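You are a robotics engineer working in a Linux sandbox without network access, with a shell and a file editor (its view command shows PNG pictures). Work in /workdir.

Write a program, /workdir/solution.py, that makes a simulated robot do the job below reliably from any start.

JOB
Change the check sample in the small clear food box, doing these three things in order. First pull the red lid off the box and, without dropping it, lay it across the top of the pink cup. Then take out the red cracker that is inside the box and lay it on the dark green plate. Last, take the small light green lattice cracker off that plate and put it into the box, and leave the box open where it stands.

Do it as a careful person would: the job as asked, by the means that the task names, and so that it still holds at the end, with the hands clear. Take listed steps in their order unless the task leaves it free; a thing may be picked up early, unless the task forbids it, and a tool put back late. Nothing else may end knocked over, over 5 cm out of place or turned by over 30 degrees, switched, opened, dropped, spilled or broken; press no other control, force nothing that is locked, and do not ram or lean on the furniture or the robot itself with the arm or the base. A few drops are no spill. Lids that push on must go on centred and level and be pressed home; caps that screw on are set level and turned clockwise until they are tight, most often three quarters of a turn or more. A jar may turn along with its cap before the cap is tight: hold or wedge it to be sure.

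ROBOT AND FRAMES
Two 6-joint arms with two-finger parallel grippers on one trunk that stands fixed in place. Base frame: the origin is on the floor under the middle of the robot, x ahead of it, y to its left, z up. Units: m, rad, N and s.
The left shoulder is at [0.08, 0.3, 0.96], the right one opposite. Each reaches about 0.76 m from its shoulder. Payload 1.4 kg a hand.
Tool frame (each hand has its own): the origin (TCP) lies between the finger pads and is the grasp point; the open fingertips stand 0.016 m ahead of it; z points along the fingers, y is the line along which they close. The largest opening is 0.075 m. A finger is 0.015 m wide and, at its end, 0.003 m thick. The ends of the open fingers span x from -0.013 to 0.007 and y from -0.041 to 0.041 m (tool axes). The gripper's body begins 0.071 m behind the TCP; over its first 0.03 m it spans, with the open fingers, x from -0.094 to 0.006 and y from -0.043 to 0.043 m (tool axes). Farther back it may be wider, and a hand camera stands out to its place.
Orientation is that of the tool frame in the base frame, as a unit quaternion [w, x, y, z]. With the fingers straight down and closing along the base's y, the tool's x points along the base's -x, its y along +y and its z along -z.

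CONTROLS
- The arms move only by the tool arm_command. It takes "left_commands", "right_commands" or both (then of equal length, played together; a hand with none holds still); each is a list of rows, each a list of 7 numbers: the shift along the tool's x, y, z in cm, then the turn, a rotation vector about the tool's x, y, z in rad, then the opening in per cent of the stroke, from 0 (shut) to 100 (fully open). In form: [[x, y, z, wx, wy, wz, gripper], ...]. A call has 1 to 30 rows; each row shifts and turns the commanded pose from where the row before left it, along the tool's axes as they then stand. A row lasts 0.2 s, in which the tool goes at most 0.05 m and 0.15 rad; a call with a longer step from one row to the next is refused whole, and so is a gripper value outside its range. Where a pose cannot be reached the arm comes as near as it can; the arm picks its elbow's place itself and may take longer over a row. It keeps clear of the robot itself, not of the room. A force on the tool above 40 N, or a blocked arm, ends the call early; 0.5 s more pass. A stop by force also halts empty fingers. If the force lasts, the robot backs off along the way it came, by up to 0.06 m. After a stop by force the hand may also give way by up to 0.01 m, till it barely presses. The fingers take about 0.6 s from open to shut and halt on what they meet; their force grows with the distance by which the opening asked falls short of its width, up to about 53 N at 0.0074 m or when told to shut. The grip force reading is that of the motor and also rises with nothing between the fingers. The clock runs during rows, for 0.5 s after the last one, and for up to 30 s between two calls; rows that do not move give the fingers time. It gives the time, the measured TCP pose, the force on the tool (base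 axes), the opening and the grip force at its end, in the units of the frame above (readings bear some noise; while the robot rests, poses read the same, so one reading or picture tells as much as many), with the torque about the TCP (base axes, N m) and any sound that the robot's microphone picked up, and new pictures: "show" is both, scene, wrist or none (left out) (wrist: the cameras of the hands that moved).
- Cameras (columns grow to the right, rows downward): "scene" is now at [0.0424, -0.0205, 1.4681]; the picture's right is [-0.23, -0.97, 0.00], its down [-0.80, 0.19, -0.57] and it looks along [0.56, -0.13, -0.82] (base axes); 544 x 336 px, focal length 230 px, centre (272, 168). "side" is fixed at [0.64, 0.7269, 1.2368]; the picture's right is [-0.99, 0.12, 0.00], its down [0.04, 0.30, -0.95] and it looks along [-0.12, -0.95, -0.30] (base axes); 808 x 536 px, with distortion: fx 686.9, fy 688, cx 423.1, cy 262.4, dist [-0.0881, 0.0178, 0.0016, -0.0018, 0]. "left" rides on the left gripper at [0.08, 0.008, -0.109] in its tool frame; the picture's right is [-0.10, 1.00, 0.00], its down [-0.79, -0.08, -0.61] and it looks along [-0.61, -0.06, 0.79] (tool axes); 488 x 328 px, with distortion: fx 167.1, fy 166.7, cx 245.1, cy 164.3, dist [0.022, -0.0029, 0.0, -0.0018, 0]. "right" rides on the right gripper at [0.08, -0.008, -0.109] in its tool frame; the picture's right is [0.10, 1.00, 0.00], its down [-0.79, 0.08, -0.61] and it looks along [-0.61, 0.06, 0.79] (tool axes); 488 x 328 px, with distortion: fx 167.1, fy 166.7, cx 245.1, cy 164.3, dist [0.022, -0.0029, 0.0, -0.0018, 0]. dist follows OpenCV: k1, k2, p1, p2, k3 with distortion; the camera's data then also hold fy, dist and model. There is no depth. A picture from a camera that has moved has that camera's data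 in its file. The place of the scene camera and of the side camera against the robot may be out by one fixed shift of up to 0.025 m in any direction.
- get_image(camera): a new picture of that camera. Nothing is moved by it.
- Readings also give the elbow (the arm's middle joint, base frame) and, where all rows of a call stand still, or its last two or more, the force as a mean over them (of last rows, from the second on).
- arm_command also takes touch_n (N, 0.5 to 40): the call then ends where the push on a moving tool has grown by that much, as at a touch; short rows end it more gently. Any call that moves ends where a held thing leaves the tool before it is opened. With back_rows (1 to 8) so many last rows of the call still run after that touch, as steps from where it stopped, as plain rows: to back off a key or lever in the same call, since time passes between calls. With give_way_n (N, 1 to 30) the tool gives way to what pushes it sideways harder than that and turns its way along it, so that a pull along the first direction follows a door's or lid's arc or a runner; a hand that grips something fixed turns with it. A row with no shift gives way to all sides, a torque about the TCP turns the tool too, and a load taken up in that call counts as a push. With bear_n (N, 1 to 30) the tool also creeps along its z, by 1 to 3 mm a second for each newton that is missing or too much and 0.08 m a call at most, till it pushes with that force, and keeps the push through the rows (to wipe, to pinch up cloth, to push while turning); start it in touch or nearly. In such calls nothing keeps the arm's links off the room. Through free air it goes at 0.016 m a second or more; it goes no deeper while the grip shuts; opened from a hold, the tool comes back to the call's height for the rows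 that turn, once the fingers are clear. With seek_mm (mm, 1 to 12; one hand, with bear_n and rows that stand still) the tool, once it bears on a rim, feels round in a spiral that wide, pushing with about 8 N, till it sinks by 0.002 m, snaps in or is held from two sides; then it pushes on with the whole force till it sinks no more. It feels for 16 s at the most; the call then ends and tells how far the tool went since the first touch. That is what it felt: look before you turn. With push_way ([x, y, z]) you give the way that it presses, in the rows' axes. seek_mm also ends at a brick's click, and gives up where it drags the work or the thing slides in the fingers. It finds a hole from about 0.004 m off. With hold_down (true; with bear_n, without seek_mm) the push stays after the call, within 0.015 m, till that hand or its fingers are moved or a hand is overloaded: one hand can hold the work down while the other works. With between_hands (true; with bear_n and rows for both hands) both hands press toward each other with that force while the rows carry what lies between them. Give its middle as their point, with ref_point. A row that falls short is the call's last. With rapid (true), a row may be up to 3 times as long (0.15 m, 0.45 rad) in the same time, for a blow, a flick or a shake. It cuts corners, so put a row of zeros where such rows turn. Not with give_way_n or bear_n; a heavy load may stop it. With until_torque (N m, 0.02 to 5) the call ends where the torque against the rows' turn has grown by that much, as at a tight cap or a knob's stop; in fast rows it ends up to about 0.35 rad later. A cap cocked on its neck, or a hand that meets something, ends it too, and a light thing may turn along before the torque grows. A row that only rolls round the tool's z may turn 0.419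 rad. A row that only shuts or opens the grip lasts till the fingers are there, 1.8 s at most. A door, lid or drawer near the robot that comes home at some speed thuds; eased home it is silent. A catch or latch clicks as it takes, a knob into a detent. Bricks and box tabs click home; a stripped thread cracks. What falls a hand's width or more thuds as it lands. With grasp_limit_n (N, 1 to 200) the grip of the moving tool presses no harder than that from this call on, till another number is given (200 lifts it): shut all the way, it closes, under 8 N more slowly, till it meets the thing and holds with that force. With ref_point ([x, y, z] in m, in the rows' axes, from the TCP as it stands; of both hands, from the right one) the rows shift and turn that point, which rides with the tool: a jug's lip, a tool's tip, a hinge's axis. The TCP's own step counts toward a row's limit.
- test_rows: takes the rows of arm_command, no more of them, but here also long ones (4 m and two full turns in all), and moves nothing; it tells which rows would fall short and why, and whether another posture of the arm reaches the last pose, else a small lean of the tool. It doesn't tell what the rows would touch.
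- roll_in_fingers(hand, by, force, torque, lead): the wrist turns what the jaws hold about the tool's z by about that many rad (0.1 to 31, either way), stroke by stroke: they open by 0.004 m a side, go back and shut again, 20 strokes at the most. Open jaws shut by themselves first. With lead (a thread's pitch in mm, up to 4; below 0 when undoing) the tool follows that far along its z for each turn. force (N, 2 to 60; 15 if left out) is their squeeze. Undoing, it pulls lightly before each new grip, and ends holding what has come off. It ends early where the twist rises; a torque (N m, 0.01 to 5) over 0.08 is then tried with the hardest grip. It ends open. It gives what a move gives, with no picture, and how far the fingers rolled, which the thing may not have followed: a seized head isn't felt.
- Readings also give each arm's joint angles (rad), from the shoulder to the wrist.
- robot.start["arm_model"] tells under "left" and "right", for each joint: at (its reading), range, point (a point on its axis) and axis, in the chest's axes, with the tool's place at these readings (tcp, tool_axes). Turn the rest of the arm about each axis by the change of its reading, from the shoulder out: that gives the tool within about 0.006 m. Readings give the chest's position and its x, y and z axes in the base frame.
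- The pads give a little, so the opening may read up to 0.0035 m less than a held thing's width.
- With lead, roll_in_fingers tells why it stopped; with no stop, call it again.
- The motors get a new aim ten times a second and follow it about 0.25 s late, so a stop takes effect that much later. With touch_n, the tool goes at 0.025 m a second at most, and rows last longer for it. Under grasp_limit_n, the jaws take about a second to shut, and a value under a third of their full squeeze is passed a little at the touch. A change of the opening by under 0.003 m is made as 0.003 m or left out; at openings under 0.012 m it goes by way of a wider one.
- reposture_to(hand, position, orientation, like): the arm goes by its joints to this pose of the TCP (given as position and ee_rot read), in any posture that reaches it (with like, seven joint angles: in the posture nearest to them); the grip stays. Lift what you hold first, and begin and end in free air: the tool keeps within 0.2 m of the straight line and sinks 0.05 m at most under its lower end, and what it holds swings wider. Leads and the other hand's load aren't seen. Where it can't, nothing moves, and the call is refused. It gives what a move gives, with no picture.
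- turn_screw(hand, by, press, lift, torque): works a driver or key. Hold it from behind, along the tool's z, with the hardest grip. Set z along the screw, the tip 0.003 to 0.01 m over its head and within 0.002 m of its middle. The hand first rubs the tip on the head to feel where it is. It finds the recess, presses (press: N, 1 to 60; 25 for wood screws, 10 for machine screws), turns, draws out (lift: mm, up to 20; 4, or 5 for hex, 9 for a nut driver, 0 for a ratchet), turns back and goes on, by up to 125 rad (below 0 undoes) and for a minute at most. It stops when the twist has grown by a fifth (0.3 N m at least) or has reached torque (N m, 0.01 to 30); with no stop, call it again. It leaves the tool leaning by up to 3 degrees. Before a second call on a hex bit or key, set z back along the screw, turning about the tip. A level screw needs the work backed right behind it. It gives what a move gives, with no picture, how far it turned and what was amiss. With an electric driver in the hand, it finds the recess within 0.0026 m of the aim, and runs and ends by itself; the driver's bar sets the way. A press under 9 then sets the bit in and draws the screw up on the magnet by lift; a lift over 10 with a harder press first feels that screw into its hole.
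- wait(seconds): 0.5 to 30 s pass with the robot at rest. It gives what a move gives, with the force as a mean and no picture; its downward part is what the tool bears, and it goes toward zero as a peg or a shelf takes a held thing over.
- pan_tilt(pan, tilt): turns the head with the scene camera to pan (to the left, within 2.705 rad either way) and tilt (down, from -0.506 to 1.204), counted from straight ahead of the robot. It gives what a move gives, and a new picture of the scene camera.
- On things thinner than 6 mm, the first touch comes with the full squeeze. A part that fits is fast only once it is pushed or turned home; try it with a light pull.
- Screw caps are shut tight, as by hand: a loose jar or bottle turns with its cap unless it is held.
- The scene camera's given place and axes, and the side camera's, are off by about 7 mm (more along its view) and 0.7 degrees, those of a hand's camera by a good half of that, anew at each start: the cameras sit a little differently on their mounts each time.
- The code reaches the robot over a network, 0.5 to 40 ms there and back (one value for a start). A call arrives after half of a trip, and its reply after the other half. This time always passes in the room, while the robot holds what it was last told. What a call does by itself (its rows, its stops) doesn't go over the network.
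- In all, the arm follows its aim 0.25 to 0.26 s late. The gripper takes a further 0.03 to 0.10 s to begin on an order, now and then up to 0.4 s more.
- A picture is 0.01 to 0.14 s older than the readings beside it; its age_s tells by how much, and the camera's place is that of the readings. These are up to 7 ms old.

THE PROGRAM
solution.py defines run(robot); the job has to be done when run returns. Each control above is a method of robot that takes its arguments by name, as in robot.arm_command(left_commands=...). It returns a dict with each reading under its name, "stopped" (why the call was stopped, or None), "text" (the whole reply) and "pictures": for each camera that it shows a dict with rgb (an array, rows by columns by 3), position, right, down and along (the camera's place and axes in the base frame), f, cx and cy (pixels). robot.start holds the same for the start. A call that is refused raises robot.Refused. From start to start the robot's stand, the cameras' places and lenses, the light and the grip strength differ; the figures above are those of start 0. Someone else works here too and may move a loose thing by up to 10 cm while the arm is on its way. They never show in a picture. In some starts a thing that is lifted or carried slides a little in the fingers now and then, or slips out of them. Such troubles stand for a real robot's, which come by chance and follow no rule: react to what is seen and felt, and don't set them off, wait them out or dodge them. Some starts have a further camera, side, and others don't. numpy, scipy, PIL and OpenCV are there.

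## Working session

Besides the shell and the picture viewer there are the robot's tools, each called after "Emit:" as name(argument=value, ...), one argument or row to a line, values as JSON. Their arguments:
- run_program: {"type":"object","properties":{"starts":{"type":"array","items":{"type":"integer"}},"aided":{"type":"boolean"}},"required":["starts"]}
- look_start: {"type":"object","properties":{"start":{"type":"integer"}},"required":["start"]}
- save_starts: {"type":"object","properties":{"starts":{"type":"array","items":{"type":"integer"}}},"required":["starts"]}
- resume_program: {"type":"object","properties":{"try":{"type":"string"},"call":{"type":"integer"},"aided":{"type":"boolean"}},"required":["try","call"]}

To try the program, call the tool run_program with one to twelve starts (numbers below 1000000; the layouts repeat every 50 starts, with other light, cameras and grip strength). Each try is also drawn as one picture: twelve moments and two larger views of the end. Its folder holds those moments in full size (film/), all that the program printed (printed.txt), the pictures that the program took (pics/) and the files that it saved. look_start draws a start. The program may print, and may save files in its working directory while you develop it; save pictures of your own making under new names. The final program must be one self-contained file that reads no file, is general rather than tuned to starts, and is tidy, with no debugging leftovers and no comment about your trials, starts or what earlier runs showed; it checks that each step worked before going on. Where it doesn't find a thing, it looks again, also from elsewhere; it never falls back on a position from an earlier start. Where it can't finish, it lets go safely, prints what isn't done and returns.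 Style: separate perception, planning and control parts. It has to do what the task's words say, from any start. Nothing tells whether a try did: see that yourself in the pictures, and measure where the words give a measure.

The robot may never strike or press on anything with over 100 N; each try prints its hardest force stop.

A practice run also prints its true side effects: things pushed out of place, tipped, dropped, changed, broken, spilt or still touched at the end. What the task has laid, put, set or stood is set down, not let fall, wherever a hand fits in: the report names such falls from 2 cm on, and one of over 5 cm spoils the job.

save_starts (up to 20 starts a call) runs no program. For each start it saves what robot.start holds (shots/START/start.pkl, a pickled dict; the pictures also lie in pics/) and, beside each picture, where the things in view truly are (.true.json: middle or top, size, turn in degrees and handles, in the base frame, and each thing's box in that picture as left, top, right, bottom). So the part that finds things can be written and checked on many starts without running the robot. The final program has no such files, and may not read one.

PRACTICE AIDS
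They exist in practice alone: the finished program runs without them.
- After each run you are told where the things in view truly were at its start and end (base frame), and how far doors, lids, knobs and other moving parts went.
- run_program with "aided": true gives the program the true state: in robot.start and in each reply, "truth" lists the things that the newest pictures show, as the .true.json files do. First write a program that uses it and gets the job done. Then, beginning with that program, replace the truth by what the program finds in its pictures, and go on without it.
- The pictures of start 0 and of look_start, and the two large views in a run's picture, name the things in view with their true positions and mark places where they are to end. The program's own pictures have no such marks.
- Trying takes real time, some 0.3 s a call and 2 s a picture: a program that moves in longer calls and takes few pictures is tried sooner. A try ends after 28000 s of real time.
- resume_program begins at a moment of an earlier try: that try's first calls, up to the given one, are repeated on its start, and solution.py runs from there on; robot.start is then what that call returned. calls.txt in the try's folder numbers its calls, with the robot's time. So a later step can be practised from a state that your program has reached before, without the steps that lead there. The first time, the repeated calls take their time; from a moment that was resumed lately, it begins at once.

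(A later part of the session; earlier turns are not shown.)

Emit:
resume_program(
  try="runs/034_start6",
  call=98,
  aided=true,
)

```text
start 6: the program ran to its end; ended at 80 s after 32 calls; force stops 0; side effects: food box is still touched; food box/cap is still touched; picture: runs/036_start6/film.png
truly, at the start (base frame, m): food box middle [0.5, 0.03, 0.83], turned 0.0 degrees; cracker middle [0.5, 0.03, 0.812], turned -90.0 degrees; side plate middle [0.51, -0.18, 0.81], turned -90.0 degrees; cracker middle [0.51, -0.18, 0.814], turned -90.0 degrees; marker pen middle [0.63, -0.351, 0.808], turned -90.0 degrees; lid middle [0.5, 0.03, 0.859], turned 0.0 degrees; marker cap middle [0.682, -0.351, 0.809], turned -90.0 degrees; top right chest drawer middle [0.554, -0.194, 0.644], slid to 0.0 (shut 0.0, open 0.343); top left chest drawer middle [0.554, 0.194, 0.644], slid to 0.0 (shut 0.0, open 0.343); dial middle [0.71, -0.3, 0.848], turned to 0.0 degrees (shut 0.0, open 355.0); kitchen timer middle [0.71, -0.3, 0.817], turned -90.0 degrees; plastic cup middle [0.66, -0.05, 0.85], turned -90.0 degrees; tumbler middle [0.78, 0.33, 0.846], turned -90.0 degrees; dish cloth middle [0.582, 0.638, 0.801], its own corners [[0.478, 0.747, 0.801], [0.472, 0.54, 0.801], [0.681, 0.533, 0.801], [0.686, 0.74, 0.802]], 100% lying open
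truly, at the end (base frame, m): food box middle [0.493, 0.033, 0.843], turned -19.0 degrees; cracker middle [0.495, 0.031, 0.825], turned -109.0 degrees; side plate middle [0.51, -0.18, 0.81], turned -90.0 degrees; cracker middle [0.51, -0.18, 0.814], turned -90.0 degrees; lid middle [0.489, 0.033, 0.911], turned -19.0 degrees; plastic cup middle [0.66, -0.05, 0.85], turned -90.0 degrees; top left chest drawer middle [0.554, 0.194, 0.644], slid to 0.0 (shut 0.0, open 0.343); top right chest drawer middle [0.554, -0.194, 0.644], slid to 0.0 (shut 0.0, open 0.343); tumbler middle [0.78, 0.33, 0.846], turned -90.0 degrees; marker pen middle [0.63, -0.351, 0.808], turned -90.0 degrees; middle left chest drawer middle [0.554, 0.194, 0.419], slid to 0.0 (shut 0.0, open 0.343); kitchen timer middle [0.71, -0.3, 0.817], turned -90.0 degrees; dial middle [0.71, -0.3, 0.848], turned to 0.0 degrees (shut 0.0, open 355.0)
truly, parts that move: top right chest drawer slides from 0 (shut) to 343 (open) mm: 0 at the start, 0 to 0 on the way, 0 at the end; top left chest drawer slides from 0 (shut) to 343 (open) mm: 0 at the start, 0 to 0 on the way, 0 at the end; dial turns from 0 (shut) to 355 (open) degrees: 0 at the start, 0 to 0 on the way, 0 at the end; middle left chest drawer slides from 0 (shut) to 343 (open) mm: 0 at the start, 0 to 0 on the way, 0 at the end
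.8071] got [0.4335 0.0602 0.8304] d(mm) [-0.3  0.5 23.3] rot [0.1 0.2 0.1] F [-4.9 -7.8 11.5] w 0.0739 gf 54.5 stop None
     lid [0.489, 0.032, 0.873] -19.0 6 [0.855, 0.891] box [0.493, 0.032, 0.843] -19.0 6 [0.804, 0.883]
     lid [0.489, 0.032, 0.873] -19.0 6 [0.855, 0.891] box [0.493, 0.032, 0.843] -19.0 6 [0.804, 0.883]
[ 0.    -0.001 -0.001]
[10] left mv t=68.8 it 3 true [0.4973 0.1153 0.878 ] err [-0.7 -0.2 -0.1] [-0.1  0.5  0.2] off [-1.4 -1.9 -4. ] F [-3.6 -0.3  0.5] w 0.0375 
     lid [0.489, 0.032, 0.873] -19.0 6 [0.855, 0.891] box [0.493, 0.032, 0.843] -19.0 6 [0.804, 0.883]
[18] left mv t=74.3 it 5 true [0.495  0.1056 0.8766] err [ 0.6  0.5 -1.5] [-0.1  0.5 -0.2] off [-4.2 -1.  -9.1] F [0.9 0.6 0.3] w 0.0375 
     lid [0.489, 0.033, 0.873] -19.0 6 [0.855, 0.891] box [0.493, 0.032, 0.843] -19.0 6 [0.804, 0.883]
     lid [0.489, 0.033, 0.873] -19.0 6 [0.855, 0.891] box [0.493, 0.032, 0.843] -19.0 6 [0.804, 0.883]
[21] left  t=76.7 cmd [0.4908 0.1046 0.8675] got [0.495  0.1058 0.8764] d(mm) [4.2 1.2 8.9] rot [-0.   0.4  1.1] F [-1.3  0.2  1.3] w 0.0157 gf 28.0 stop None
     lid [0.489, 0.033, 0.874] -19.0 6 [0.855, 0.892] box [0.493, 0.032, 0.843] -19.0 6 [0.804, 0.883]
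[23] left  t=77.6 cmd [0.4918 0.1074 0.8795] got [0.4948 0.1071 0.8775] d(mm) [ 3.  -0.3 -2. ] rot [-0.1  1.2  1.4] F [ 4.7  0.8 -4.3] w 0.0157 gf 27.7 stop None
     lid [0.489, 0.033, 0.875] -19.0 5 [0.858, 0.892] box [0.493, 0.033, 0.843] -19.0 6 [0.804, 0.883]
   right dz 9.999999999998899e-05
[25] left  t=78.5 cmd [0.4918 0.1074 0.8915] got [0.4951 0.1074 0.8905] d(mm) [ 3.3 -0.  -1. ] rot [-0.2  1.   1.2] F [ 4.5  0.7 -4.5] w 0.0157 gf 28.0 stop None
     lid [0.489, 0.033, 0.887] -19.0 5 [0.87, 0.905] box [0.493, 0.033, 0.843] -19.0 6 [0.804, 0.883]
   right dz 9.999999999998899e-05
[27] left  t=79.4 cmd [0.4918 0.1074 0.9035] got [0.4949 0.1071 0.9025] d(mm) [ 3.1 -0.3 -1. ] rot [-0.   1.   1.1] F [ 4.8  1.2 -6.1] w 0.0157 gf 27.8 stop None
     lid [0.489, 0.033, 0.899] -19.0 5 [0.882, 0.917] box [0.493, 0.033, 0.843] -19.0 6 [0.804, 0.883]
   right dz 0.00019999999999997797
[29] left  t=80.3 cmd [0.4918 0.1074 0.9155] got [0.4955 0.1076 0.9144] d(mm) [ 3.7  0.2 -1.1] rot [-0.   1.   1.1] F [ 3.7  0.8 -3.7] w 0.0157 gf 28.0 stop None
     lid [0.489, 0.033, 0.911] -19.0 5 [0.894, 0.929] box [0.493, 0.033, 0.843] -19.0 6 [0.804, 0.883]
   right dz 0.00019999999999997797
     lid [0.489, 0.033, 0.911] -19.0 5 [0.894, 0.929] box [0.493, 0.033, 0.843] -19.0 6 [0.804, 0.883]
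```

```bash
cd /workdir && ls && ls exp tools runs | head -120 && cat mk.sh && wc -l exp/lib2.py && cat exp/lib2.py
```

```text
exp
mk.sh
pics
runs
shots
solution.py
start0
tools
view
exp:
e1.py
e10.py
e11.py
e12.py
e13.py
e14.py
e15.py
e16.py
e17.py
e18.py
e19.py
e2.py
e20.py
e21.py
e22.py
e23.py
e24.py
e25.py
e26.py
e27.py
e28.py
e29.py
e3.py
e30.py
e31.py
e32.py
e4.py
e5.py
e6.py
e7.py
e8.py
e9.py
lib.py
lib2.py

runs:
004_start3
005_start0
006_start6
007_start6
008_start6
009_start6
010_start6
011_start6
012_start6
013_start6
014_start6
015_start6
016_start0
017_start6
018_start6
019_start6
020_start6
021_start6
022_start6
023_start6
024_start6
025_start6
026_start6
027_start1
027_start3
027_start6
028_start6
029_start6
030_start6
031_start6
032_start6
033_start6
034_start6
035_start6
036_start6

tools:
col.py
kin.py
last.sh
mont.py
pose.py
pr.sh
shape.py
tab.py
vis.py
#!/bin/sh
cat /workdir/exp/lib2.py /workdir/exp/$1.py > /workdir/solution.py
243 exp/lib2.py
import numpy as np, cv2, pickle
from scipy.spatial.transform import Rotation as Ro
np.set_printoptions(precision=4,suppress=True,linewidth=200)
def frame(z,y):
    z=np.array(z,float); z/=np.linalg.norm(z); y=np.array(y,float); y=y-z*(y@z); y/=np.linalg.norm(y)
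    return np.c_[np.cross(y,z),y,z]
def qR(q): return Ro.from_quat([q[1],q[2],q[3],q[0]]).as_matrix()
def rv(R): return Ro.from_matrix(R).as_rotvec()
def ex(w): return Ro.from_rotvec(w).as_matrix()
LOG=[]
def keep(r):
    LOG.append({k:v for k,v in r.items() if k!='pictures'}|{'pictures':{c:{a:b for a,b in p.items() if a!='rgb'} for c,p in (r.get('pictures') or {}).items()}})
    pickle.dump(LOG,open('log.pkl','wb'))
def thing(r,name):
    t=r.get('truth')
    if isinstance(t,dict): t=t.get('things',t)
    return [x for x in (t or []) if x['name']==name]
class Arm:
    def __init__(s,robot,h):
        s.robot=robot; s.h=h; s.take(robot.start); s.cp=s.p.copy(); s.cR=s.R.copy(); s.dp=np.zeros(3); s.dR=np.eye(3); s.g=min(100,s.w/0.075*100)
    def take(s,r):
        h=s.h; s.r=r
        s.p=np.array(r[h+'_position']); s.R=qR(r[h+'_ee_rot']); s.F=np.array(r[h+'_contact_force']); s.w=r[h+'_width']; s.q=np.array(r[h+'_joint angles']); s.gf=r[h+'_gripper_force']
    def rows(s,p,R,g,step,turn,n=None):
        d=p-s.cp; w=rv(s.cR.T@R)
        n=n or max(1,int(np.ceil(max(np.linalg.norm(d)/step,np.linalg.norm(w)/turn)-1e-9)))
        out=[]; Q=s.cR.copy()
        for k in range(n):
            out.append([*(Q.T@d/n*100),*(w/n),g]); Q=Q@ex(w/n)
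        return [[float(v) for v in r] for r in out]
    def go(s,p=None,R=None,g=None,step=0.03,turn=0.12,tag='',hold=0,**kw):
        p=s.cp if p is None else np.array(p,float); R=s.cR if R is None else R
        if g is not None: s.g=g
        rows=s.rows(p,R,s.g,step,turn)+[[0,0,0,0,0,0,s.g]]*hold
        while rows:
            k2=dict(kw)
            if len(rows)>30: k2.pop('show',None)
            r=s.robot.arm_command(**{s.h+'_commands':rows[:30]},**k2); rows=rows[30:]
            s.take(r); keep(r)
            if r['stopped']: break
        s.cp=p.copy(); s.cR=R.copy()
        print(f"[{len(LOG)}] {s.h} {tag} t={r['time_s']} cmd {p} got {s.p} d(mm) {np.round((s.p-p)*1e3,1)} rot {np.round(np.degrees(rv(s.R@R.T)),1)} F {s.F} w {s.w} gf {s.gf} stop {r['stopped']}")
        note(r)
        if r['stopped'] or 'out of reach' in r['text']: s.cp=s.p.copy(); s.cR=s.R.copy()
        return r
def show(r,*names):
    for n in names:
        for t in thing(r,n): print('     ',n,t['centre'],'yaw',t.get('yaw'),'tilt',t.get('tilt'),t.get('foot_top_z'))
def settle(A,p,R=None,n=2,**kw):
    p=np.array(p,float); R=A.cR if R is None else R
    r=A.go(p,R,**{k:v for k,v in kw.items() if k!='show'})
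    for k in range(n):
        r=A.go(A.cp+(p-A.p),ex(rv(R@A.R.T))@A.cR,tag='fix',**({'show':kw['show']} if k==n-1 and 'show' in kw else {}))
    return r
def peek(robot,cam='right'):
    r=robot.get_image(camera=cam); keep(r); show(r,'lid','food box'); return r
import numpy as np, cv2, json
from scipy.spatial.transform import Rotation as Ro
from scipy.optimize import least_squares
from scipy.ndimage import map_coordinates
def ex(w): return Ro.from_rotvec(w).as_matrix()
def load(f):
    c=json.load(open(f[:-4]+'.json')); c={k:(np.array(v) if isinstance(v,list) else v) for k,v in c.items()}
    c['rgb']=cv2.imread(f)[:,:,::-1].copy(); return c
class View:
    def __init__(s,c):
        s.c=c; s.rgb=c['rgb'].astype(np.float32); s.t=np.array(c['position'],float)
        u,_,v=np.linalg.svd(np.c_[c['right'],c['down'],c['along']]); s.R=u@v
        s.f=np.array([c['f'],c.get('fy',c['f'])]); s.c0=np.array([c['cx'],c['cy']])-0.5; s.dist=np.array(c.get('dist',np.zeros(5)),float)
        sm=cv2.GaussianBlur(s.rgb,(0,0),0.7)+4
        a=np.log(sm[...,0]/sm[...,1]); b=np.log(sm[...,2]/sm[...,1]); s.val=sm.max(2)
        t=a+0.8*b; ok=(abs(t)<0.3)&(s.val>40)&(s.val<240)
        t=t-np.median(t[ok]); s.t_=t; s.b=b
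        s.mask={'red':(t>0.5)&(a-1.8*b>0.85),'pink':(t>0.28)&(a-1.8*b<0.8),'green':(t<-0.55)}
    def pix(s,Pc):
        z=np.maximum(Pc[:,2],1e-3); x=Pc[:,0]/z; y=Pc[:,1]/z; k1,k2,p1,p2,_=s.dist; r=np.minimum(x*x+y*y,5); k=1+k1*r+k2*r*r
        return np.c_[x*k+2*p1*x*y+p2*(r+2*x*x),y*k+p1*(r+2*y*y)+2*p2*x*y]*s.f+s.c0
def rrect(L,W,r,z,n=3):
    P=[]
    for k,(sx,sy) in enumerate([(1,1),(-1,1),(-1,-1),(1,-1)]):
        for a in np.linspace(0,np.pi/2,n+1)+k*np.pi/2: P.append([sx*(L/2-r)+r*np.cos(a),sy*(W/2-r)+r*np.sin(a),z])
    return np.array(P)
def lid_parts(p):
    L,W,H,r,c,fw,ft,fz0,fz1=p
    body=np.vstack([rrect(L,W,r,-H/2),rrect(L,W,r,H/2-c),rrect(L-2*c,W-2*c,r-c,H/2)])
    fl=[np.array([[s*x,y,z] for x in (L/2-0.0005,L/2+ft) for y in (-fw/2,fw/2) for z in (fz0,fz1)]) for s in (1,-1)]
    return [body]+fl
def ring(r,z,n=32):
    a=np.arange(n)*2*np.pi/n; return np.c_[r*np.cos(a),r*np.sin(a),np.full(n,z)]
def outline(v,parts,gap=4):
    """parts in camera axes -> (part,i,j,f), pixel, normal"""
    hulls=[]
    for P in parts:
        z=np.maximum(P[:,2],1e-3); n=(P[:,:2]/z[:,None]*100).astype(np.float32); h=cv2.convexHull(n,returnPoints=False).ravel(); hulls.append((h,n[h]))
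    out=[]; off=0
    for k,P in enumerate(parts):
        h=hulls[k][0]; px=v.pix(P); carry=gap/2
        for i,j in zip(h,np.roll(h,-1)):
            if min(P[i,2],P[j,2])<0.02: continue
            ln=np.linalg.norm(px[j]-px[i]); 
            while carry<ln:
                f=carry/ln; f=f*P[i,2]/(f*P[i,2]+(1-f)*P[j,2]); carry+=gap
                Q=P[i]*(1-f)+P[j]*f; n=(float(Q[0]/Q[2]*100),float(Q[1]/Q[2]*100))
                if all(m==k or cv2.pointPolygonTest(hulls[m][1],n,True)<-100/v.f[0] for m in range(len(parts))): out.append((off+i,off+j,f))
            carry-=ln
        off+=len(P)
    if not out: return None
    o=np.array(out); i,j,f=o[:,0].astype(int),o[:,1].astype(int),o[:,2:]
    A=np.vstack(parts); Q=A[i]*(1-f)+A[j]*f; px=v.pix(Q); d=v.pix(Q+1e-3*(A[j]-A[i]))-px; d/=np.linalg.norm(d,axis=1)[:,None]
    return i,j,f,px,np.c_[d[:,1],-d[:,0]]
def edges(v,colour,px,nrm,reach):
    s=np.arange(-reach-3,reach+3.1,0.5); X=px[:,None,:]+s[None,:,None]*nrm[:,None,:]; H,W=v.val.shape
    inside=(X[...,0]>1)&(X[...,0]<W-2)&(X[...,1]>1)&(X[...,1]<H-2)
    co=[X[...,1],X[...,0]]
    m=map_coordinates(v.mask[colour].astype(np.float32),co,order=1)>0.5
    rgb=np.stack([map_coordinates(v.rgb[...,k],co,order=1) for k in range(3)],-1)
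    res=np.full(len(px),np.nan)
    for n in range(len(px)):
        ks=[k for k in np.flatnonzero(m[n,:-1]&~m[n,1:]) if 5<=k<len(s)-7 and m[n,k-3:k+1].all() and not m[n,k+1:k+6].any() and inside[n,k-5] and inside[n,k+6]]
        if not ks: continue
        k=min(ks,key=lambda k:abs(s[k])); a=rgb[n,k-5:k-2].mean(0); b=rgb[n,k+4:k+7].mean(0)
        if b.max()<62 and b.max()-b.min()<22: continue
        t=(rgb[n,k-4:k+6]-b)@(a-b)/((a-b)@(a-b)+1e-6)
        res[n]=s[k-4]-0.25+0.5*np.clip(t,0,1).sum()
    return res
def draw(v,px,res,nrm,sc=3):
    im=cv2.resize(v.rgb[...,::-1].astype(np.uint8),None,fx=sc,fy=sc,interpolation=cv2.INTER_CUBIC)
    for p,r,n in zip(px,res,nrm):
        cv2.circle(im,tuple(int(x) for x in (p+.5)*sc),1,(255,255,0) if np.isfinite(r) else (255,0,0),-1)
    return im
LID=lid_parts([0.165,0.097,0.016,0.025,0.001,0.054,0.002,-0.018,0.005])
CUP=[np.vstack([ring(.0363,.1),ring(.028,.002)])]
PLATE=[np.vstack([ring(.0997,.02,48),ring(.05,0)])]
def fit(v,objs,e=None,reaches=(25,15,8,4,3)):
    e=np.zeros(6) if e is None else e
    cam=lambda e,P:(P-v.t-e[:3])@(ex(e[3:])@v.R)
    for reach in reaches:
        obs=[]; dr=[]
        for col,parts in objs:
            o=outline(v,[cam(e,P) for P in parts],3)
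            if o is None: continue
            i,j,f,px,n=o; r=edges(v,col,px,n,reach); ok=np.isfinite(r); A=np.vstack(parts)
            obs.append(((A[i]*(1-f)+A[j]*f)[ok],(px+r[:,None]*n)[ok],n[ok])); dr.append((px,r,n))
        P,q,n=[np.vstack(a) for a in zip(*obs)]
        F=lambda e:np.r_[((v.pix(cam(e,P))-q)*n).sum(1),e/[.012,.012,.012,.06,.06,.06]*.5]
        e=least_squares(F,e,loss='cauchy',f_scale=max(0.5,reach/6),x_scale=0.01).x
    return e,np.median(abs(F(e)[:-6])),len(P),[np.concatenate(a) for a in zip(*dr)]
def scene(lid,yaw=0,b0=None):
    b0=np.array(lid[:2] if b0 is None else b0)
    return [('red',[P@ex([0,0,np.radians(yaw)]).T+[lid[0],lid[1],0.8595] for P in LID]),('pink',[CUP[0]+[*(b0+[.16,-.08]),.8]]),('green',[PLATE[0]+[*(b0+[.01,-.21]),.8]])]

IDX=[0,1,3,4,5,6]; KJ=np.array([80,80,80,10,10,10.])
def fk(m,q):
    R=np.eye(3); t=np.zeros(3); A=[];P=[]
    for k in IDX:
        a=np.array(m['axis'][k]); a=a/np.linalg.norm(a); p=np.array(m['point'][k]); A.append(R@a); P.append(R@p+t)
        Q=ex(a*(q[k]-m['at'][k])); t=t+R@(p-Q@p); R=R@Q
    p=R@np.array(m['tcp'])+t; A=np.array(A)
    return p+[0,0,.96],R@np.array(m['tool_axes']).T,np.vstack([np.cross(A,p-np.array(P)).T,A.T])
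def ff(A,base,q,F,M=(0,0,0)):
    m=A.robot.start['arm_model'][A.h]; p,R,J=fk(m,q); d=np.array(q,float); d[IDX]+=J.T@np.r_[F,M]/KJ; p2,R2,_=fk(m,d)
    return base[0]+p2-p, ex(rv(R2@R.T))@base[1]
def both(moves,n,tag='',**kw):
    c={}
    for A,p,R,g in moves:
        A.g=A.g if g is None else g; c[A.h+'_commands']=A.rows(p,R,A.g,1,1,n)
    r=moves[0][0].robot.arm_command(**c,**kw); keep(r)
    for A,p,R,g in moves:
        A.take(r); A.cp,A.cR=(A.p.copy(),A.R.copy()) if (r["stopped"] or "out of reach" in r["text"]) else (p.copy(),R.copy())
        print(f"[{len(LOG)}] {A.h} {tag} t={r['time_s']} cmd {p} got {A.p} F {A.F} w {A.w} gf {A.gf} stop {r['stopped']}")
    note(r); return r
def note(r):
    for l in r['text'].split('\n'):
        if any(k in l for k in ('reach','ound','stopp','hear')): print('   !',l[:200])
B0=None
def calib(A):
    """true = (dp, dR) applied to the read pose"""
    global B0
    r=A.robot.get_image(camera=A.h); keep(r); t=thing(r,'lid')[0]
    v=View(r['pictures'][A.h]); e,m,n,d=fit(v,scene(t['centre'],t['yaw'],B0))
    dR=ex(e[3:]); dp=e[:3]+dR@(A.p-v.t)-(A.p-v.t)
    print('    calib',A.h,np.round(dp*1e3,1),np.round(np.degrees(e[3:]),1),round(m,2),n); A.dp=dp; A.dR=dR
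def tset(A,p,R,**kw): return settle(A,np.array(p)-A.dp,A.dR.T@R,**kw)
def aim(yaw,tilt):
    a=np.radians(yaw); t=np.radians(tilt); return np.array([np.cos(a)*np.cos(t),np.sin(a)*np.cos(t),-np.sin(t)]),np.array([-np.sin(a),np.cos(a),0])
def ik(m,p,R,q0):
    rg=np.array(m['range'])[IDX]
    def full(x):
        q=np.zeros(7); q[IDX]=x; return q
    def f(x):
        a,b,_=fk(m,full(x)); return np.r_[a-p,0.2*rv(b@R.T)]
    r=least_squares(f,np.clip(np.array(q0)[IDX],rg[:,0]+1e-3,rg[:,1]-1e-3),bounds=(rg[:,0],rg[:,1]))
    return full(r.x),np.linalg.norm(r.fun)
def repost(A,p,R,q0):
    q,e=ik(A.robot.start['arm_model'][A.h],p,R,q0); x,y,z,w=Ro.from_matrix(R).as_quat()
    r=A.robot.reposture_to(hand=A.h,position=[float(v) for v in p],orientation=[float(v) for v in (w,x,y,z)],like=[float(v) for v in q])
    A.take(r); keep(r); A.cp=np.array(p,float); A.cR=R.copy(); print(f"[{len(LOG)}] {A.h} repost t={r['time_s']} got {A.p} d {np.round((A.p-p)*1e3,1)} q {A.q} want {q}"); note(r)
def lidpose(robot,cam='left'):
    r=robot.get_image(camera=cam); keep(r)
    for n in ('lid',):
        for t in thing(r,n): print('    ',n[-3:],t['centre'],t['yaw'],t['tilt'],t['foot_top_z'])
    t=thing(r,'lid'); return np.array(t[0]['centre']) if t else None
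QUIET=False
def mv(A,p,R=None,tol=0.0012,n=6,**kw):
    """true pose target, persistent offset"""
    import io,contextlib
    p=np.array(p,float)-A.dp; R=A.tR if R is None else A.dR.T@R
    if not hasattr(A,'tp'): A.tp,A.tR=A.p.copy(),A.R.copy()
    with contextlib.redirect_stdout(io.StringIO()):
        r=A.go(A.cp+p-A.tp,R@A.tR.T@A.cR,**kw); A.tp,A.tR=p,R; last=1; k=0
        for k in range(n):
            e=p-A.p; w=rv(R@A.R.T); d=max(np.linalg.norm(e),np.linalg.norm(w)*0.1)
            if d<tol or r['stopped']: break
            g=1.6 if d>0.7*last else 0.9; last=d
            r=A.go(A.cp+g*e,ex(g*w)@A.cR)
    print(f"[{len(LOG)}] {A.h} mv t={r['time_s']} it {k} true {A.p+A.dp} err {np.round((A.p-p)*1e3,1)} {np.round(np.degrees(rv(A.R@R.T)),1)} off {np.round((A.cp-A.p)*1e3,1)} F {A.F} w {A.w} {r['stopped'] or ''}"); note(r)
    return r
def skew(beta,s,tilt,h0):
    Bp=np.array([-0.073+s,-0.014-s,0]); Ap=np.array([Bp[0]+(0.052+s)*np.tan(np.radians(beta)),0.038,0])
    z,y=aim(-beta,tilt); return (Ap+Bp)/2-0.016*z+[0,0,h0],frame(z,-y),aim(-beta,0)[0]
def lidfull(robot,cam):
    r=robot.get_image(camera=cam); keep(r); t=thing(r,'lid')[0]; print('     lid',t['centre'],t['yaw'],t['tilt'],t['foot_top_z'])
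    return np.array([*t['centre'][:2],0.8]),ex([0,0,np.radians(t['yaw'])])
def lidrel(A,guess=None,cam=None):
    """lid pose in the arm's read frame from its wrist camera"""
    r=A.robot.get_image(camera=A.h); keep(r); t=thing(r,'lid')[0]; v=View(r['pictures'][A.h])
    c=np.array(t['centre']); Y=ex([0,0,np.radians(t['yaw'])])
    e0=np.r_[A.dp-A.dR@(A.p-v.t)+(A.p-v.t),rv(A.dR)]
    e,m,n,d=fit(v,[('red',[P@Y.T+c for P in LID])],e0,reaches=(12,6,4,3))
    dR=ex(e[3:]); P=v.t+e[:3]+dR@(A.p-v.t); R=dR@A.R
    tips=[Y.T@(P+R@np.array([0.0065,s*A.w/2,0.016])-c)+[0,0,0.0595] for s in (-1,1)]
    z=Y.T@R[:,2]
    print('     lid',t['centre'],t['yaw'],t['tilt'],'tips',np.round(tips[0]*1e3,1),np.round(tips[1]*1e3,1),'yaw %.1f tilt %.1f'%(np.degrees(np.arctan2(z[1],z[0])),-np.degrees(np.arcsin(z[2]))),'res %.2f n %d'%(m,n))
    return tips,Y
def tipto(A,want,yaw,tilt,it=2,**kw):
    """servo the middle of the tips' upper corners to want (box frame)"""
    for k in range(it):
        tips,Y=lidrel(A); z,y=aim(yaw,tilt); R=Y@frame(z,-y)
        m=(tips[0]+tips[1])/2; Rt=A.dR@A.R; c=np.array([0.0065,0,0.016])
        mv(A,A.p+A.dp+Y@(np.array(want)-m)+Rt@c-R@c,R,**kw)
def both_(robot,cam='side'):
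    r=robot.get_image(camera=cam); keep(r); l=thing(r,'lid')[0]; b=thing(r,'food box')[0]
    print('     lid',l['centre'],l['yaw'],l['tilt'],l['foot_top_z'],'box',b['centre'],b['yaw'],b['tilt'],b['foot_top_z'])
```

```bash
cd /workdir && for f in e28 e29 e30 e32; do echo "#### $f"; cat exp/$f.py; done; cat tools/last.sh tools/pr.sh tools/mont.py
```

```text
#### e28
def run(robot):
    global B0
    L=Arm(robot,'left'); Rr=Arm(robot,'right')
    b=np.array(thing(robot.start,'lid')[0]['centre']); B0=b[:2].copy(); b[2]=0.8
    z=aim(-66,1)[0]; S=frame(z,(0,0,-1)); P=b+[-0.02,0.04,0.0595]-0.014*z
    L.go(b+[-0.05,0.2,0.12],frame(aim(-66,45)[0],(0,0,-1)),g=60)
    L.go(P-0.09*z+[0,0,0.03],S); calib(L)
    O=frame(aim(-21,40)[0],-aim(-21,40)[1])
    Rr.go([0.38,-0.25,0.97])
    repost(Rr,b+[-0.12,0.04,0.13],O,[1,.9,0,1.5,.6,2.4,-1.7]); calib(Rr)
    mv(L,P-0.03*z,S); lidpose(robot,'right')
    mv(L,P+0.003*z,S,step=0.005); lidpose(robot);lidpose(robot,'right')
    L.go(g=0,hold=3,grasp_limit_n=10); lidpose(robot)
    L.go(g=0,hold=3,grasp_limit_n=200); c,Y=lidfull(robot,'right')
    T=ex([0,0,np.radians(-20)])@Y.T
    mv(L,b+[-0.02,0,0.003]+T@(L.p+L.dp-c),T@L.dR@L.R,turn=0.05); lidpose(robot,'right'); print(L.q)
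    lidrel(Rr); lidpose(robot,'side')
#### e29
def run(robot):
    L=Arm(robot,'left'); Rr=Arm(robot,'right'); L.g=0
    Rr.dp=np.array([5.2,-8.3,-14.9])*1e-3; Rr.dR=ex(np.radians([-1.9,2.8,.3]))
    L.go(L.cp+[0,0,0.02])
    tipto(Rr,[-0.105,0,0.05],0,40,it=1)
    tipto(Rr,[-0.075,0,0.004],0,40,it=2,step=0.01)
    tips,Y=lidrel(Rr); lidpose(robot,'side')
    for k in range(10):
        Rr.go(Rr.cp+Y@[0.005,0,0],step=0.005); lidrel(Rr)
    lidpose(robot,'side'); lidpose(robot)
#### e30
def run(robot):
    L=Arm(robot,'left'); Rr=Arm(robot,'right'); L.g=0
    Rr.dp=np.array([5.2,-8.3,-14.9])*1e-3; Rr.dR=ex(np.radians([-1.9,2.8,.3]))
    Rr.go(g=0,hold=3,grasp_limit_n=200); lidrel(Rr); lidpose(robot,'side')
    both([(L,L.cp-[0,0,0.008],L.cR,0),(Rr,Rr.cp-[0,0,0.008],Rr.cR,0)],3); lidrel(Rr)
    bl=(L.cp.copy(),L.cR.copy()); br=(Rr.cp.copy(),Rr.cR.copy()); ql=L.q.copy(); qr=Rr.q.copy()
    u=np.array([0.1,0.2,1]); aL=0.009*L.R[:,2]; aR=0.012*Rr.R[:,2]-0.025*Rr.R[:,1]
    print(ql,qr)
    for V in (4,8,12,15,18,21,24,27,30,33):
        FL=u*V; FR=-u*V-[0,0,2]
        r=both([(L,*ff(L,bl,ql,FL,np.cross(aL,FL)),0),(Rr,*ff(Rr,br,qr,FR,np.cross(aR,FR)),0)],5,tag=f'V={V}'); lidpose(robot)
        if r['stopped'] or L.p[2]>bl[0][2]+0.03: break
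    lidpose(robot,'side')
#### e32
def run(robot):
    L=Arm(robot,'left'); Rr=Arm(robot,'right'); L.g=0; Rr.g=0
    n=np.array([np.sin(np.radians(19)),np.cos(np.radians(19)),0])
    L.go(g=50,hold=1); p0=L.p.copy(); R0=L.R.copy()
    L.go(L.cp+0.03*n); both_(robot,'right')
    Rr.go(Rr.cp-[0,0,0.025],step=0.005); both_(robot,'right'); both_(robot)
    r=robot.get_image(camera='right'); c=np.array(thing(r,'lid')[0]['centre']); dc=c-[0.489,0.033,0.874]; print(dc)
    p0=p0+dc
    for d in (0.004,):
        mv(L,p0+0.015*n,R0,tol=0.001); both_(robot,'left')
        mv(L,p0+d*n,R0,tol=0.001,step=0.005); both_(robot,'left'); both_(robot,'right')
        L.go(g=0,hold=3,grasp_limit_n=30); c=L.cp.copy(); r0=L.r['right_position']; both_(robot,'right')
        for k in range(1,5):
            L.go(c+[0,0,0.012*k]+0.003*n,step=0.01); both_(robot,'right'); print('   right dz',L.r['right_position'][2]-r0[2])
    both_(robot)
#!/bin/sh
ls -d /workdir/runs/* | tail -1
#!/bin/sh
R=$(/workdir/tools/last.sh); grep -E "^\[|^   |^=|ound" $R/printed.txt | grep -v "food box" | cut -c1-220
import sys,cv2,numpy as np
# mont out cols cellwidth files[:x,y,w,h]
out=sys.argv[1]; cols=int(sys.argv[2]); W=int(sys.argv[3]); fs=sys.argv[4:]
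ims=[]
for f in fs:
    n,*c=f.split(':'); i=cv2.imread(n)
    if c:
        x,y,w,h=map(int,c[0].split(',')); i=i[y:y+h,x:x+w]
    s=W/i.shape[1]
    i=cv2.resize(i,(W,int(i.shape[0]*s)),interpolation=cv2.INTER_CUBIC if s>1 else cv2.INTER_AREA)
    cv2.putText(i,n.replace('pics/','')[-30:-4],(3,12),0,0.4,(0,255,255),1)
    ims.append(i)
h=max(i.shape[0] for i in ims)
rows=(len(ims)+cols-1)//cols
M=np.zeros((rows*h,cols*W,3),np.uint8)
for k,i in enumerate(ims): M[k//cols*h:k//cols*h+i.shape[0],k%cols*W:k%cols*W+W]=i
cv2.imwrite(out,M)
```

View /workdir/start0/pics/000_scene.png

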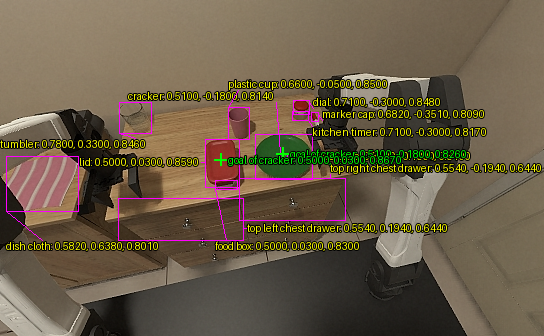

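```bash
cd /workdir && ls runs/036_start6 runs/036_start6/pics | head -60; cat tools/kin.py; cat runs/032_start6/printed.txt | cut -c1-250 | head -60; cat shots/0/pics/000_scene.true.json | head -c 3000
```

```text
runs/036_start6:
calls.txt
film
film.png
log.pkl
pics
printed.txt
solution.py

runs/036_start6/pics:
114_side.json
114_side.png
117_right.json
117_right.png
119_right.json
119_right.png
120_side.json
120_side.png
121_right.json
121_right.png
127_left.json
127_left.png
136_left.json
136_left.png
137_right.json
137_right.png
139_right.json
139_right.png
141_right.json
141_right.png
143_right.json
143_right.png
146_right.json
146_right.png
148_right.json
148_right.png
149_side.json
149_side.png
import numpy as np,pickle
from scipy.spatial.transform import Rotation as Ro
from scipy.optimize import least_squares
S=pickle.load(open('/workdir/shots/0/start.pkl','rb'))
AM=S['arm_model']
def fk(h,q,full=False):
    m=AM[h]; R=np.eye(3); t=np.zeros(3); pts=[]
    for k in range(7):
        a=np.array(m['axis'][k]); p=np.array(m['point'][k])
        pts.append(R@p+t+[0,0,0.96])
        if not a.any(): continue
        Q=Ro.from_rotvec(a/np.linalg.norm(a)*(q[k]-m['at'][k])).as_matrix()
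        t=t+R@(p-Q@p); R=R@Q
    out=R@np.array(m['tcp'])+t+[0,0,0.96], R@np.array(m['tool_axes']).T
    return out+(pts,) if full else out
def ik(h,p,R,q0=None):
    m=AM[h]; idx=[0,1,3,4,5,6]; rg=np.array(m['range'])[idx]
    def ex(x):
        q=np.zeros(7); q[idx]=x; return q
    def f(x):
        a,b=fk(h,ex(x)); return np.r_[a-p,0.2*Ro.from_matrix(b@R.T).as_rotvec()]
    x0=np.array(m['at'] if q0 is None else q0)[idx]
    r=least_squares(f,np.clip(x0,rg[:,0]+1e-3,rg[:,1]-1e-3),bounds=(rg[:,0],rg[:,1]))
    return ex(r.x),np.linalg.norm(r.fun),np.minimum(r.x-rg[:,0],rg[:,1]-r.x).min()
def frame(z,y):
    z=np.array(z,float); z/=np.linalg.norm(z); y=np.array(y,float); y=y-z*(y@z); y/=np.linalg.norm(y)
    return np.c_[np.cross(y,z),y,z]
IDX=[0,1,3,4,5,6]
def jac(h,q):
    p,R=fk(h,q); J=np.zeros((6,6))
    for c,k in enumerate(IDX):
        d=np.array(q,float); d[k]+=1e-5; a,b=fk(h,d)
        J[:,c]=np.r_[a-p,Ro.from_matrix(b@R.T).as_rotvec()]/1e-5
    return J
def qR(q): return Ro.from_quat([q[1],q[2],q[3],q[0]]).as_matrix()
[1] left  t=2.1 cmd [0.45 0.23 0.92] got [0.4501 0.2302 0.9161] d(mm) [ 0.1  0.2 -3.9] rot [ 0.3  0.8 -0.6] F [7.5 1.3 0.2] w 0.045 gf 0.0 stop None
[2] left  t=4.1 cmd [0.4377 0.165  0.8913] got [0.4402 0.166  0.8948] d(mm) [2.5 1.  3.5] rot [-0.2 -0.4  0.7] F [-1.1  0.3  3.4] w 0.045 gf 0.0 stop None
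    calib left [-9.8  7.2 -0.1] [ 2.5 -3.1  1.6] 0.29 103
[4] right  t=5.4 cmd [ 0.38 -0.25  0.97] got [ 0.3788 -0.2513  0.964 ] d(mm) [-1.2 -1.3 -6. ] rot [-0.   0.9 -0.1] F [ 0.2 -1.4 -1.9] w 0.075 gf 0.1 stop None
[5] right repost t=6.8 got [0.3778 0.0727 0.9345] d [-2.2  2.7  4.5] q [ 1.187  0.81   0.     1.239  1.047  2.436 -1.606] want [ 1.1817  0.8239  0.      1.2359  1.0545  2.4432 -1.6061]
    calib right [  5.2  -8.3 -14.9] [-1.9  2.8  0.3] 0.11 237
[13] left mv t=12.3 it 5 true [0.4622 0.1102 0.8582] err [ 0.1  0.  -2.1] [ 0.3  0.3 -0.1] off [ 3.7 -0.5  6.5] F [-1.6 -0.1 -2.9] w 0.045 
     lid [0.5, 0.03, 0.859] 0.0 0 [0.851, 0.868]
[21] left mv t=18.7 it 5 true [0.4762 0.0794 0.8618] err [ 0.7 -0.6  2.1] [ 0.3 -0.7 -0.1] off [ 1.5 -0.6  5.7] F [ 2.   0.3 -1.1] w 0.045 
     lid [0.505, 0.011, 0.859] 1.0 0 [0.851, 0.868]
     lid [0.505, 0.011, 0.859] 1.0 0 [0.851, 0.868]
[24] left  t=22.0 cmd [0.4875 0.0716 0.8676] got [0.4861 0.0726 0.8639] d(mm) [-1.4  1.  -3.7] rot [-0.2  0.5  0. ] F [1.9 0.4 0.1] w 0.0163 gf 7.1 stop None
     lid [0.505, 0.009, 0.86] 1.0 0 [0.851, 0.868]
[26] left  t=23.3 cmd [0.4875 0.0716 0.8676] got [0.486  0.0725 0.864 ] d(mm) [-1.5  0.9 -3.6] rot [-0.3  0.6 -0. ] F [-0.1  0.4 -0.2] w 0.0156 gf 56.8 stop None
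     lid [0.505, 0.009, 0.86] 1.0 0 [0.851, 0.869]
[30] left mv t=26.9 it 2 true [0.4787 0.1056 0.8677] err [ 0.2 -0.7  0.8] [ 0.3 -0.  -0.2] off [ 1.4  2.9 -1.4] F [-2.  -0.8  1.1] w 0.0155 
     lid [0.484, 0.03, 0.867] -20.0 2 [0.855, 0.879]
[ 0.073  1.199  0.     1.627 -1.529  0.098  1.881]
     lid [0.484, 0.03, 0.867] -20.0 2 tips [-89.   33.5 106.1] [-89.3 -41.4 107.4] yaw -1.1 tilt 43.5 res 0.15 n 110
     lid [0.484, 0.03, 0.867] -20.0 2 [0.855, 0.879]
{"time_s": 0.0, "things": [{"name": "food box", "centre": [0.5, 0.03, 0.83], "size": [0.162, 0.09, 0.061], "yaw": 0.0, "tilt": 0, "foot_top_z": [0.8, 0.861], "box": [215, 180, 237, 189]}, {"name": "cracker", "centre": [0.5, 0.03, 0.812], "size": [0.031, 0.031, 0.016], "yaw": -90.0, "tilt": 0, "foot_top_z": [0.804, 0.82]}, {"name": "side plate", "centre": [0.51, -0.18, 0.81], "size": [0.2, 0.197, 0.02], "yaw": -90.0, "tilt": 0, "foot_top_z": [0.8, 0.82], "box": [255, 134, 312, 179]}, {"name": "cracker", "centre": [0.51, -0.18, 0.814], "size": [0.028, 0.028, 0.016], "yaw": -90.0, "tilt": 0, "foot_top_z": [0.806, 0.823], "box": [280, 153, 287, 159]}, {"name": "marker pen", "centre": [0.63, -0.351, 0.808], "size": [0.017, 0.017, 0.12], "yaw": -90.0, "tilt": 90, "foot_top_z": [0.798, 0.819]}, {"name": "lid", "centre": [0.5, 0.03, 0.859], "size": [0.17, 0.098, 0.017], "yaw": 0.0, "tilt": 0, "foot_top_z": [0.851, 0.868], "box": [205, 139, 239, 187]}, {"name": "marker cap", "centre": [0.682, -0.351, 0.809], "size": [0.018, 0.018, 0.046], "yaw": -90.0, "tilt": 90, "foot_top_z": [0.797, 0.82], "box": [311, 112, 318, 121]}, {"name": "top left chest drawer", "centre": [0.554, 0.194, 0.644], "handles": [[0.383, 0.194, 0.671]], "moves": "slides", "axis": [-1.0, 0.0, 0.0], "now": 0.0, "shut_open": [0.0, 0.343], "box": [118, 198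, 243, 240]}, {"name": "top right chest drawer", "centre": [0.554, -0.194, 0.644], "handles": [[0.383, -0.194, 0.671]], "moves": "slides", "axis": [-1.0, 0.0, 0.0], "now": 0.0, "shut_open": [0.0, 0.343], "box": [239, 178, 345, 220]}, {"name": "dial", "centre": [0.71, -0.3, 0.848], "moves": "turns", "axis": [0.0, 0.0, -1.0], "pivot": [0.71, -0.3, 0.839], "now": 0.0, "shut_open": [0.0, 355.0], "box": [293, 100, 309, 114]}, {"name": "kitchen timer", "centre": [0.71, -0.3, 0.817], "size": [0.062, 0.062, 0.034], "yaw": -90.0, "tilt": 0, "foot_top_z": [0.8, 0.834], "box": [292, 111, 308, 120]}, {"name": "plastic cup", "centre": [0.66, -0.05, 0.85], "size": [0.074, 0.072, 0.1], "yaw": -90.0, "tilt": 0, "foot_top_z": [0.8, 0.9], "box": [228, 107, 249, 139]}, {"name": "tumbler", "centre": [0.78, 0.33, 0.846], "size": [0.08, 0.078, 0.092], "yaw": -90.0, "tilt": 0, "foot_top_z": [0.8, 0.892], "box": [119, 102, 151, 133]}, {"name": "dish cloth", "centre": [0.582, 0.638, 0.801], "corners": [[0.686, 0.74, 0.802], [0.478, 0.747, 0.801], [0.472, 0.54, 0.801], [0.681, 0.533, 0.801]], "top_z": 0.802, "own_corners": [[0.478, 0.747, 0.801], [0.472, 0.54, 0.801], [0.681, 0.533, 0.801], [0.686, 0.74, 0.802]], "lies_open": 1.0, "box": [6, 156, 78, 211]}]}
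```

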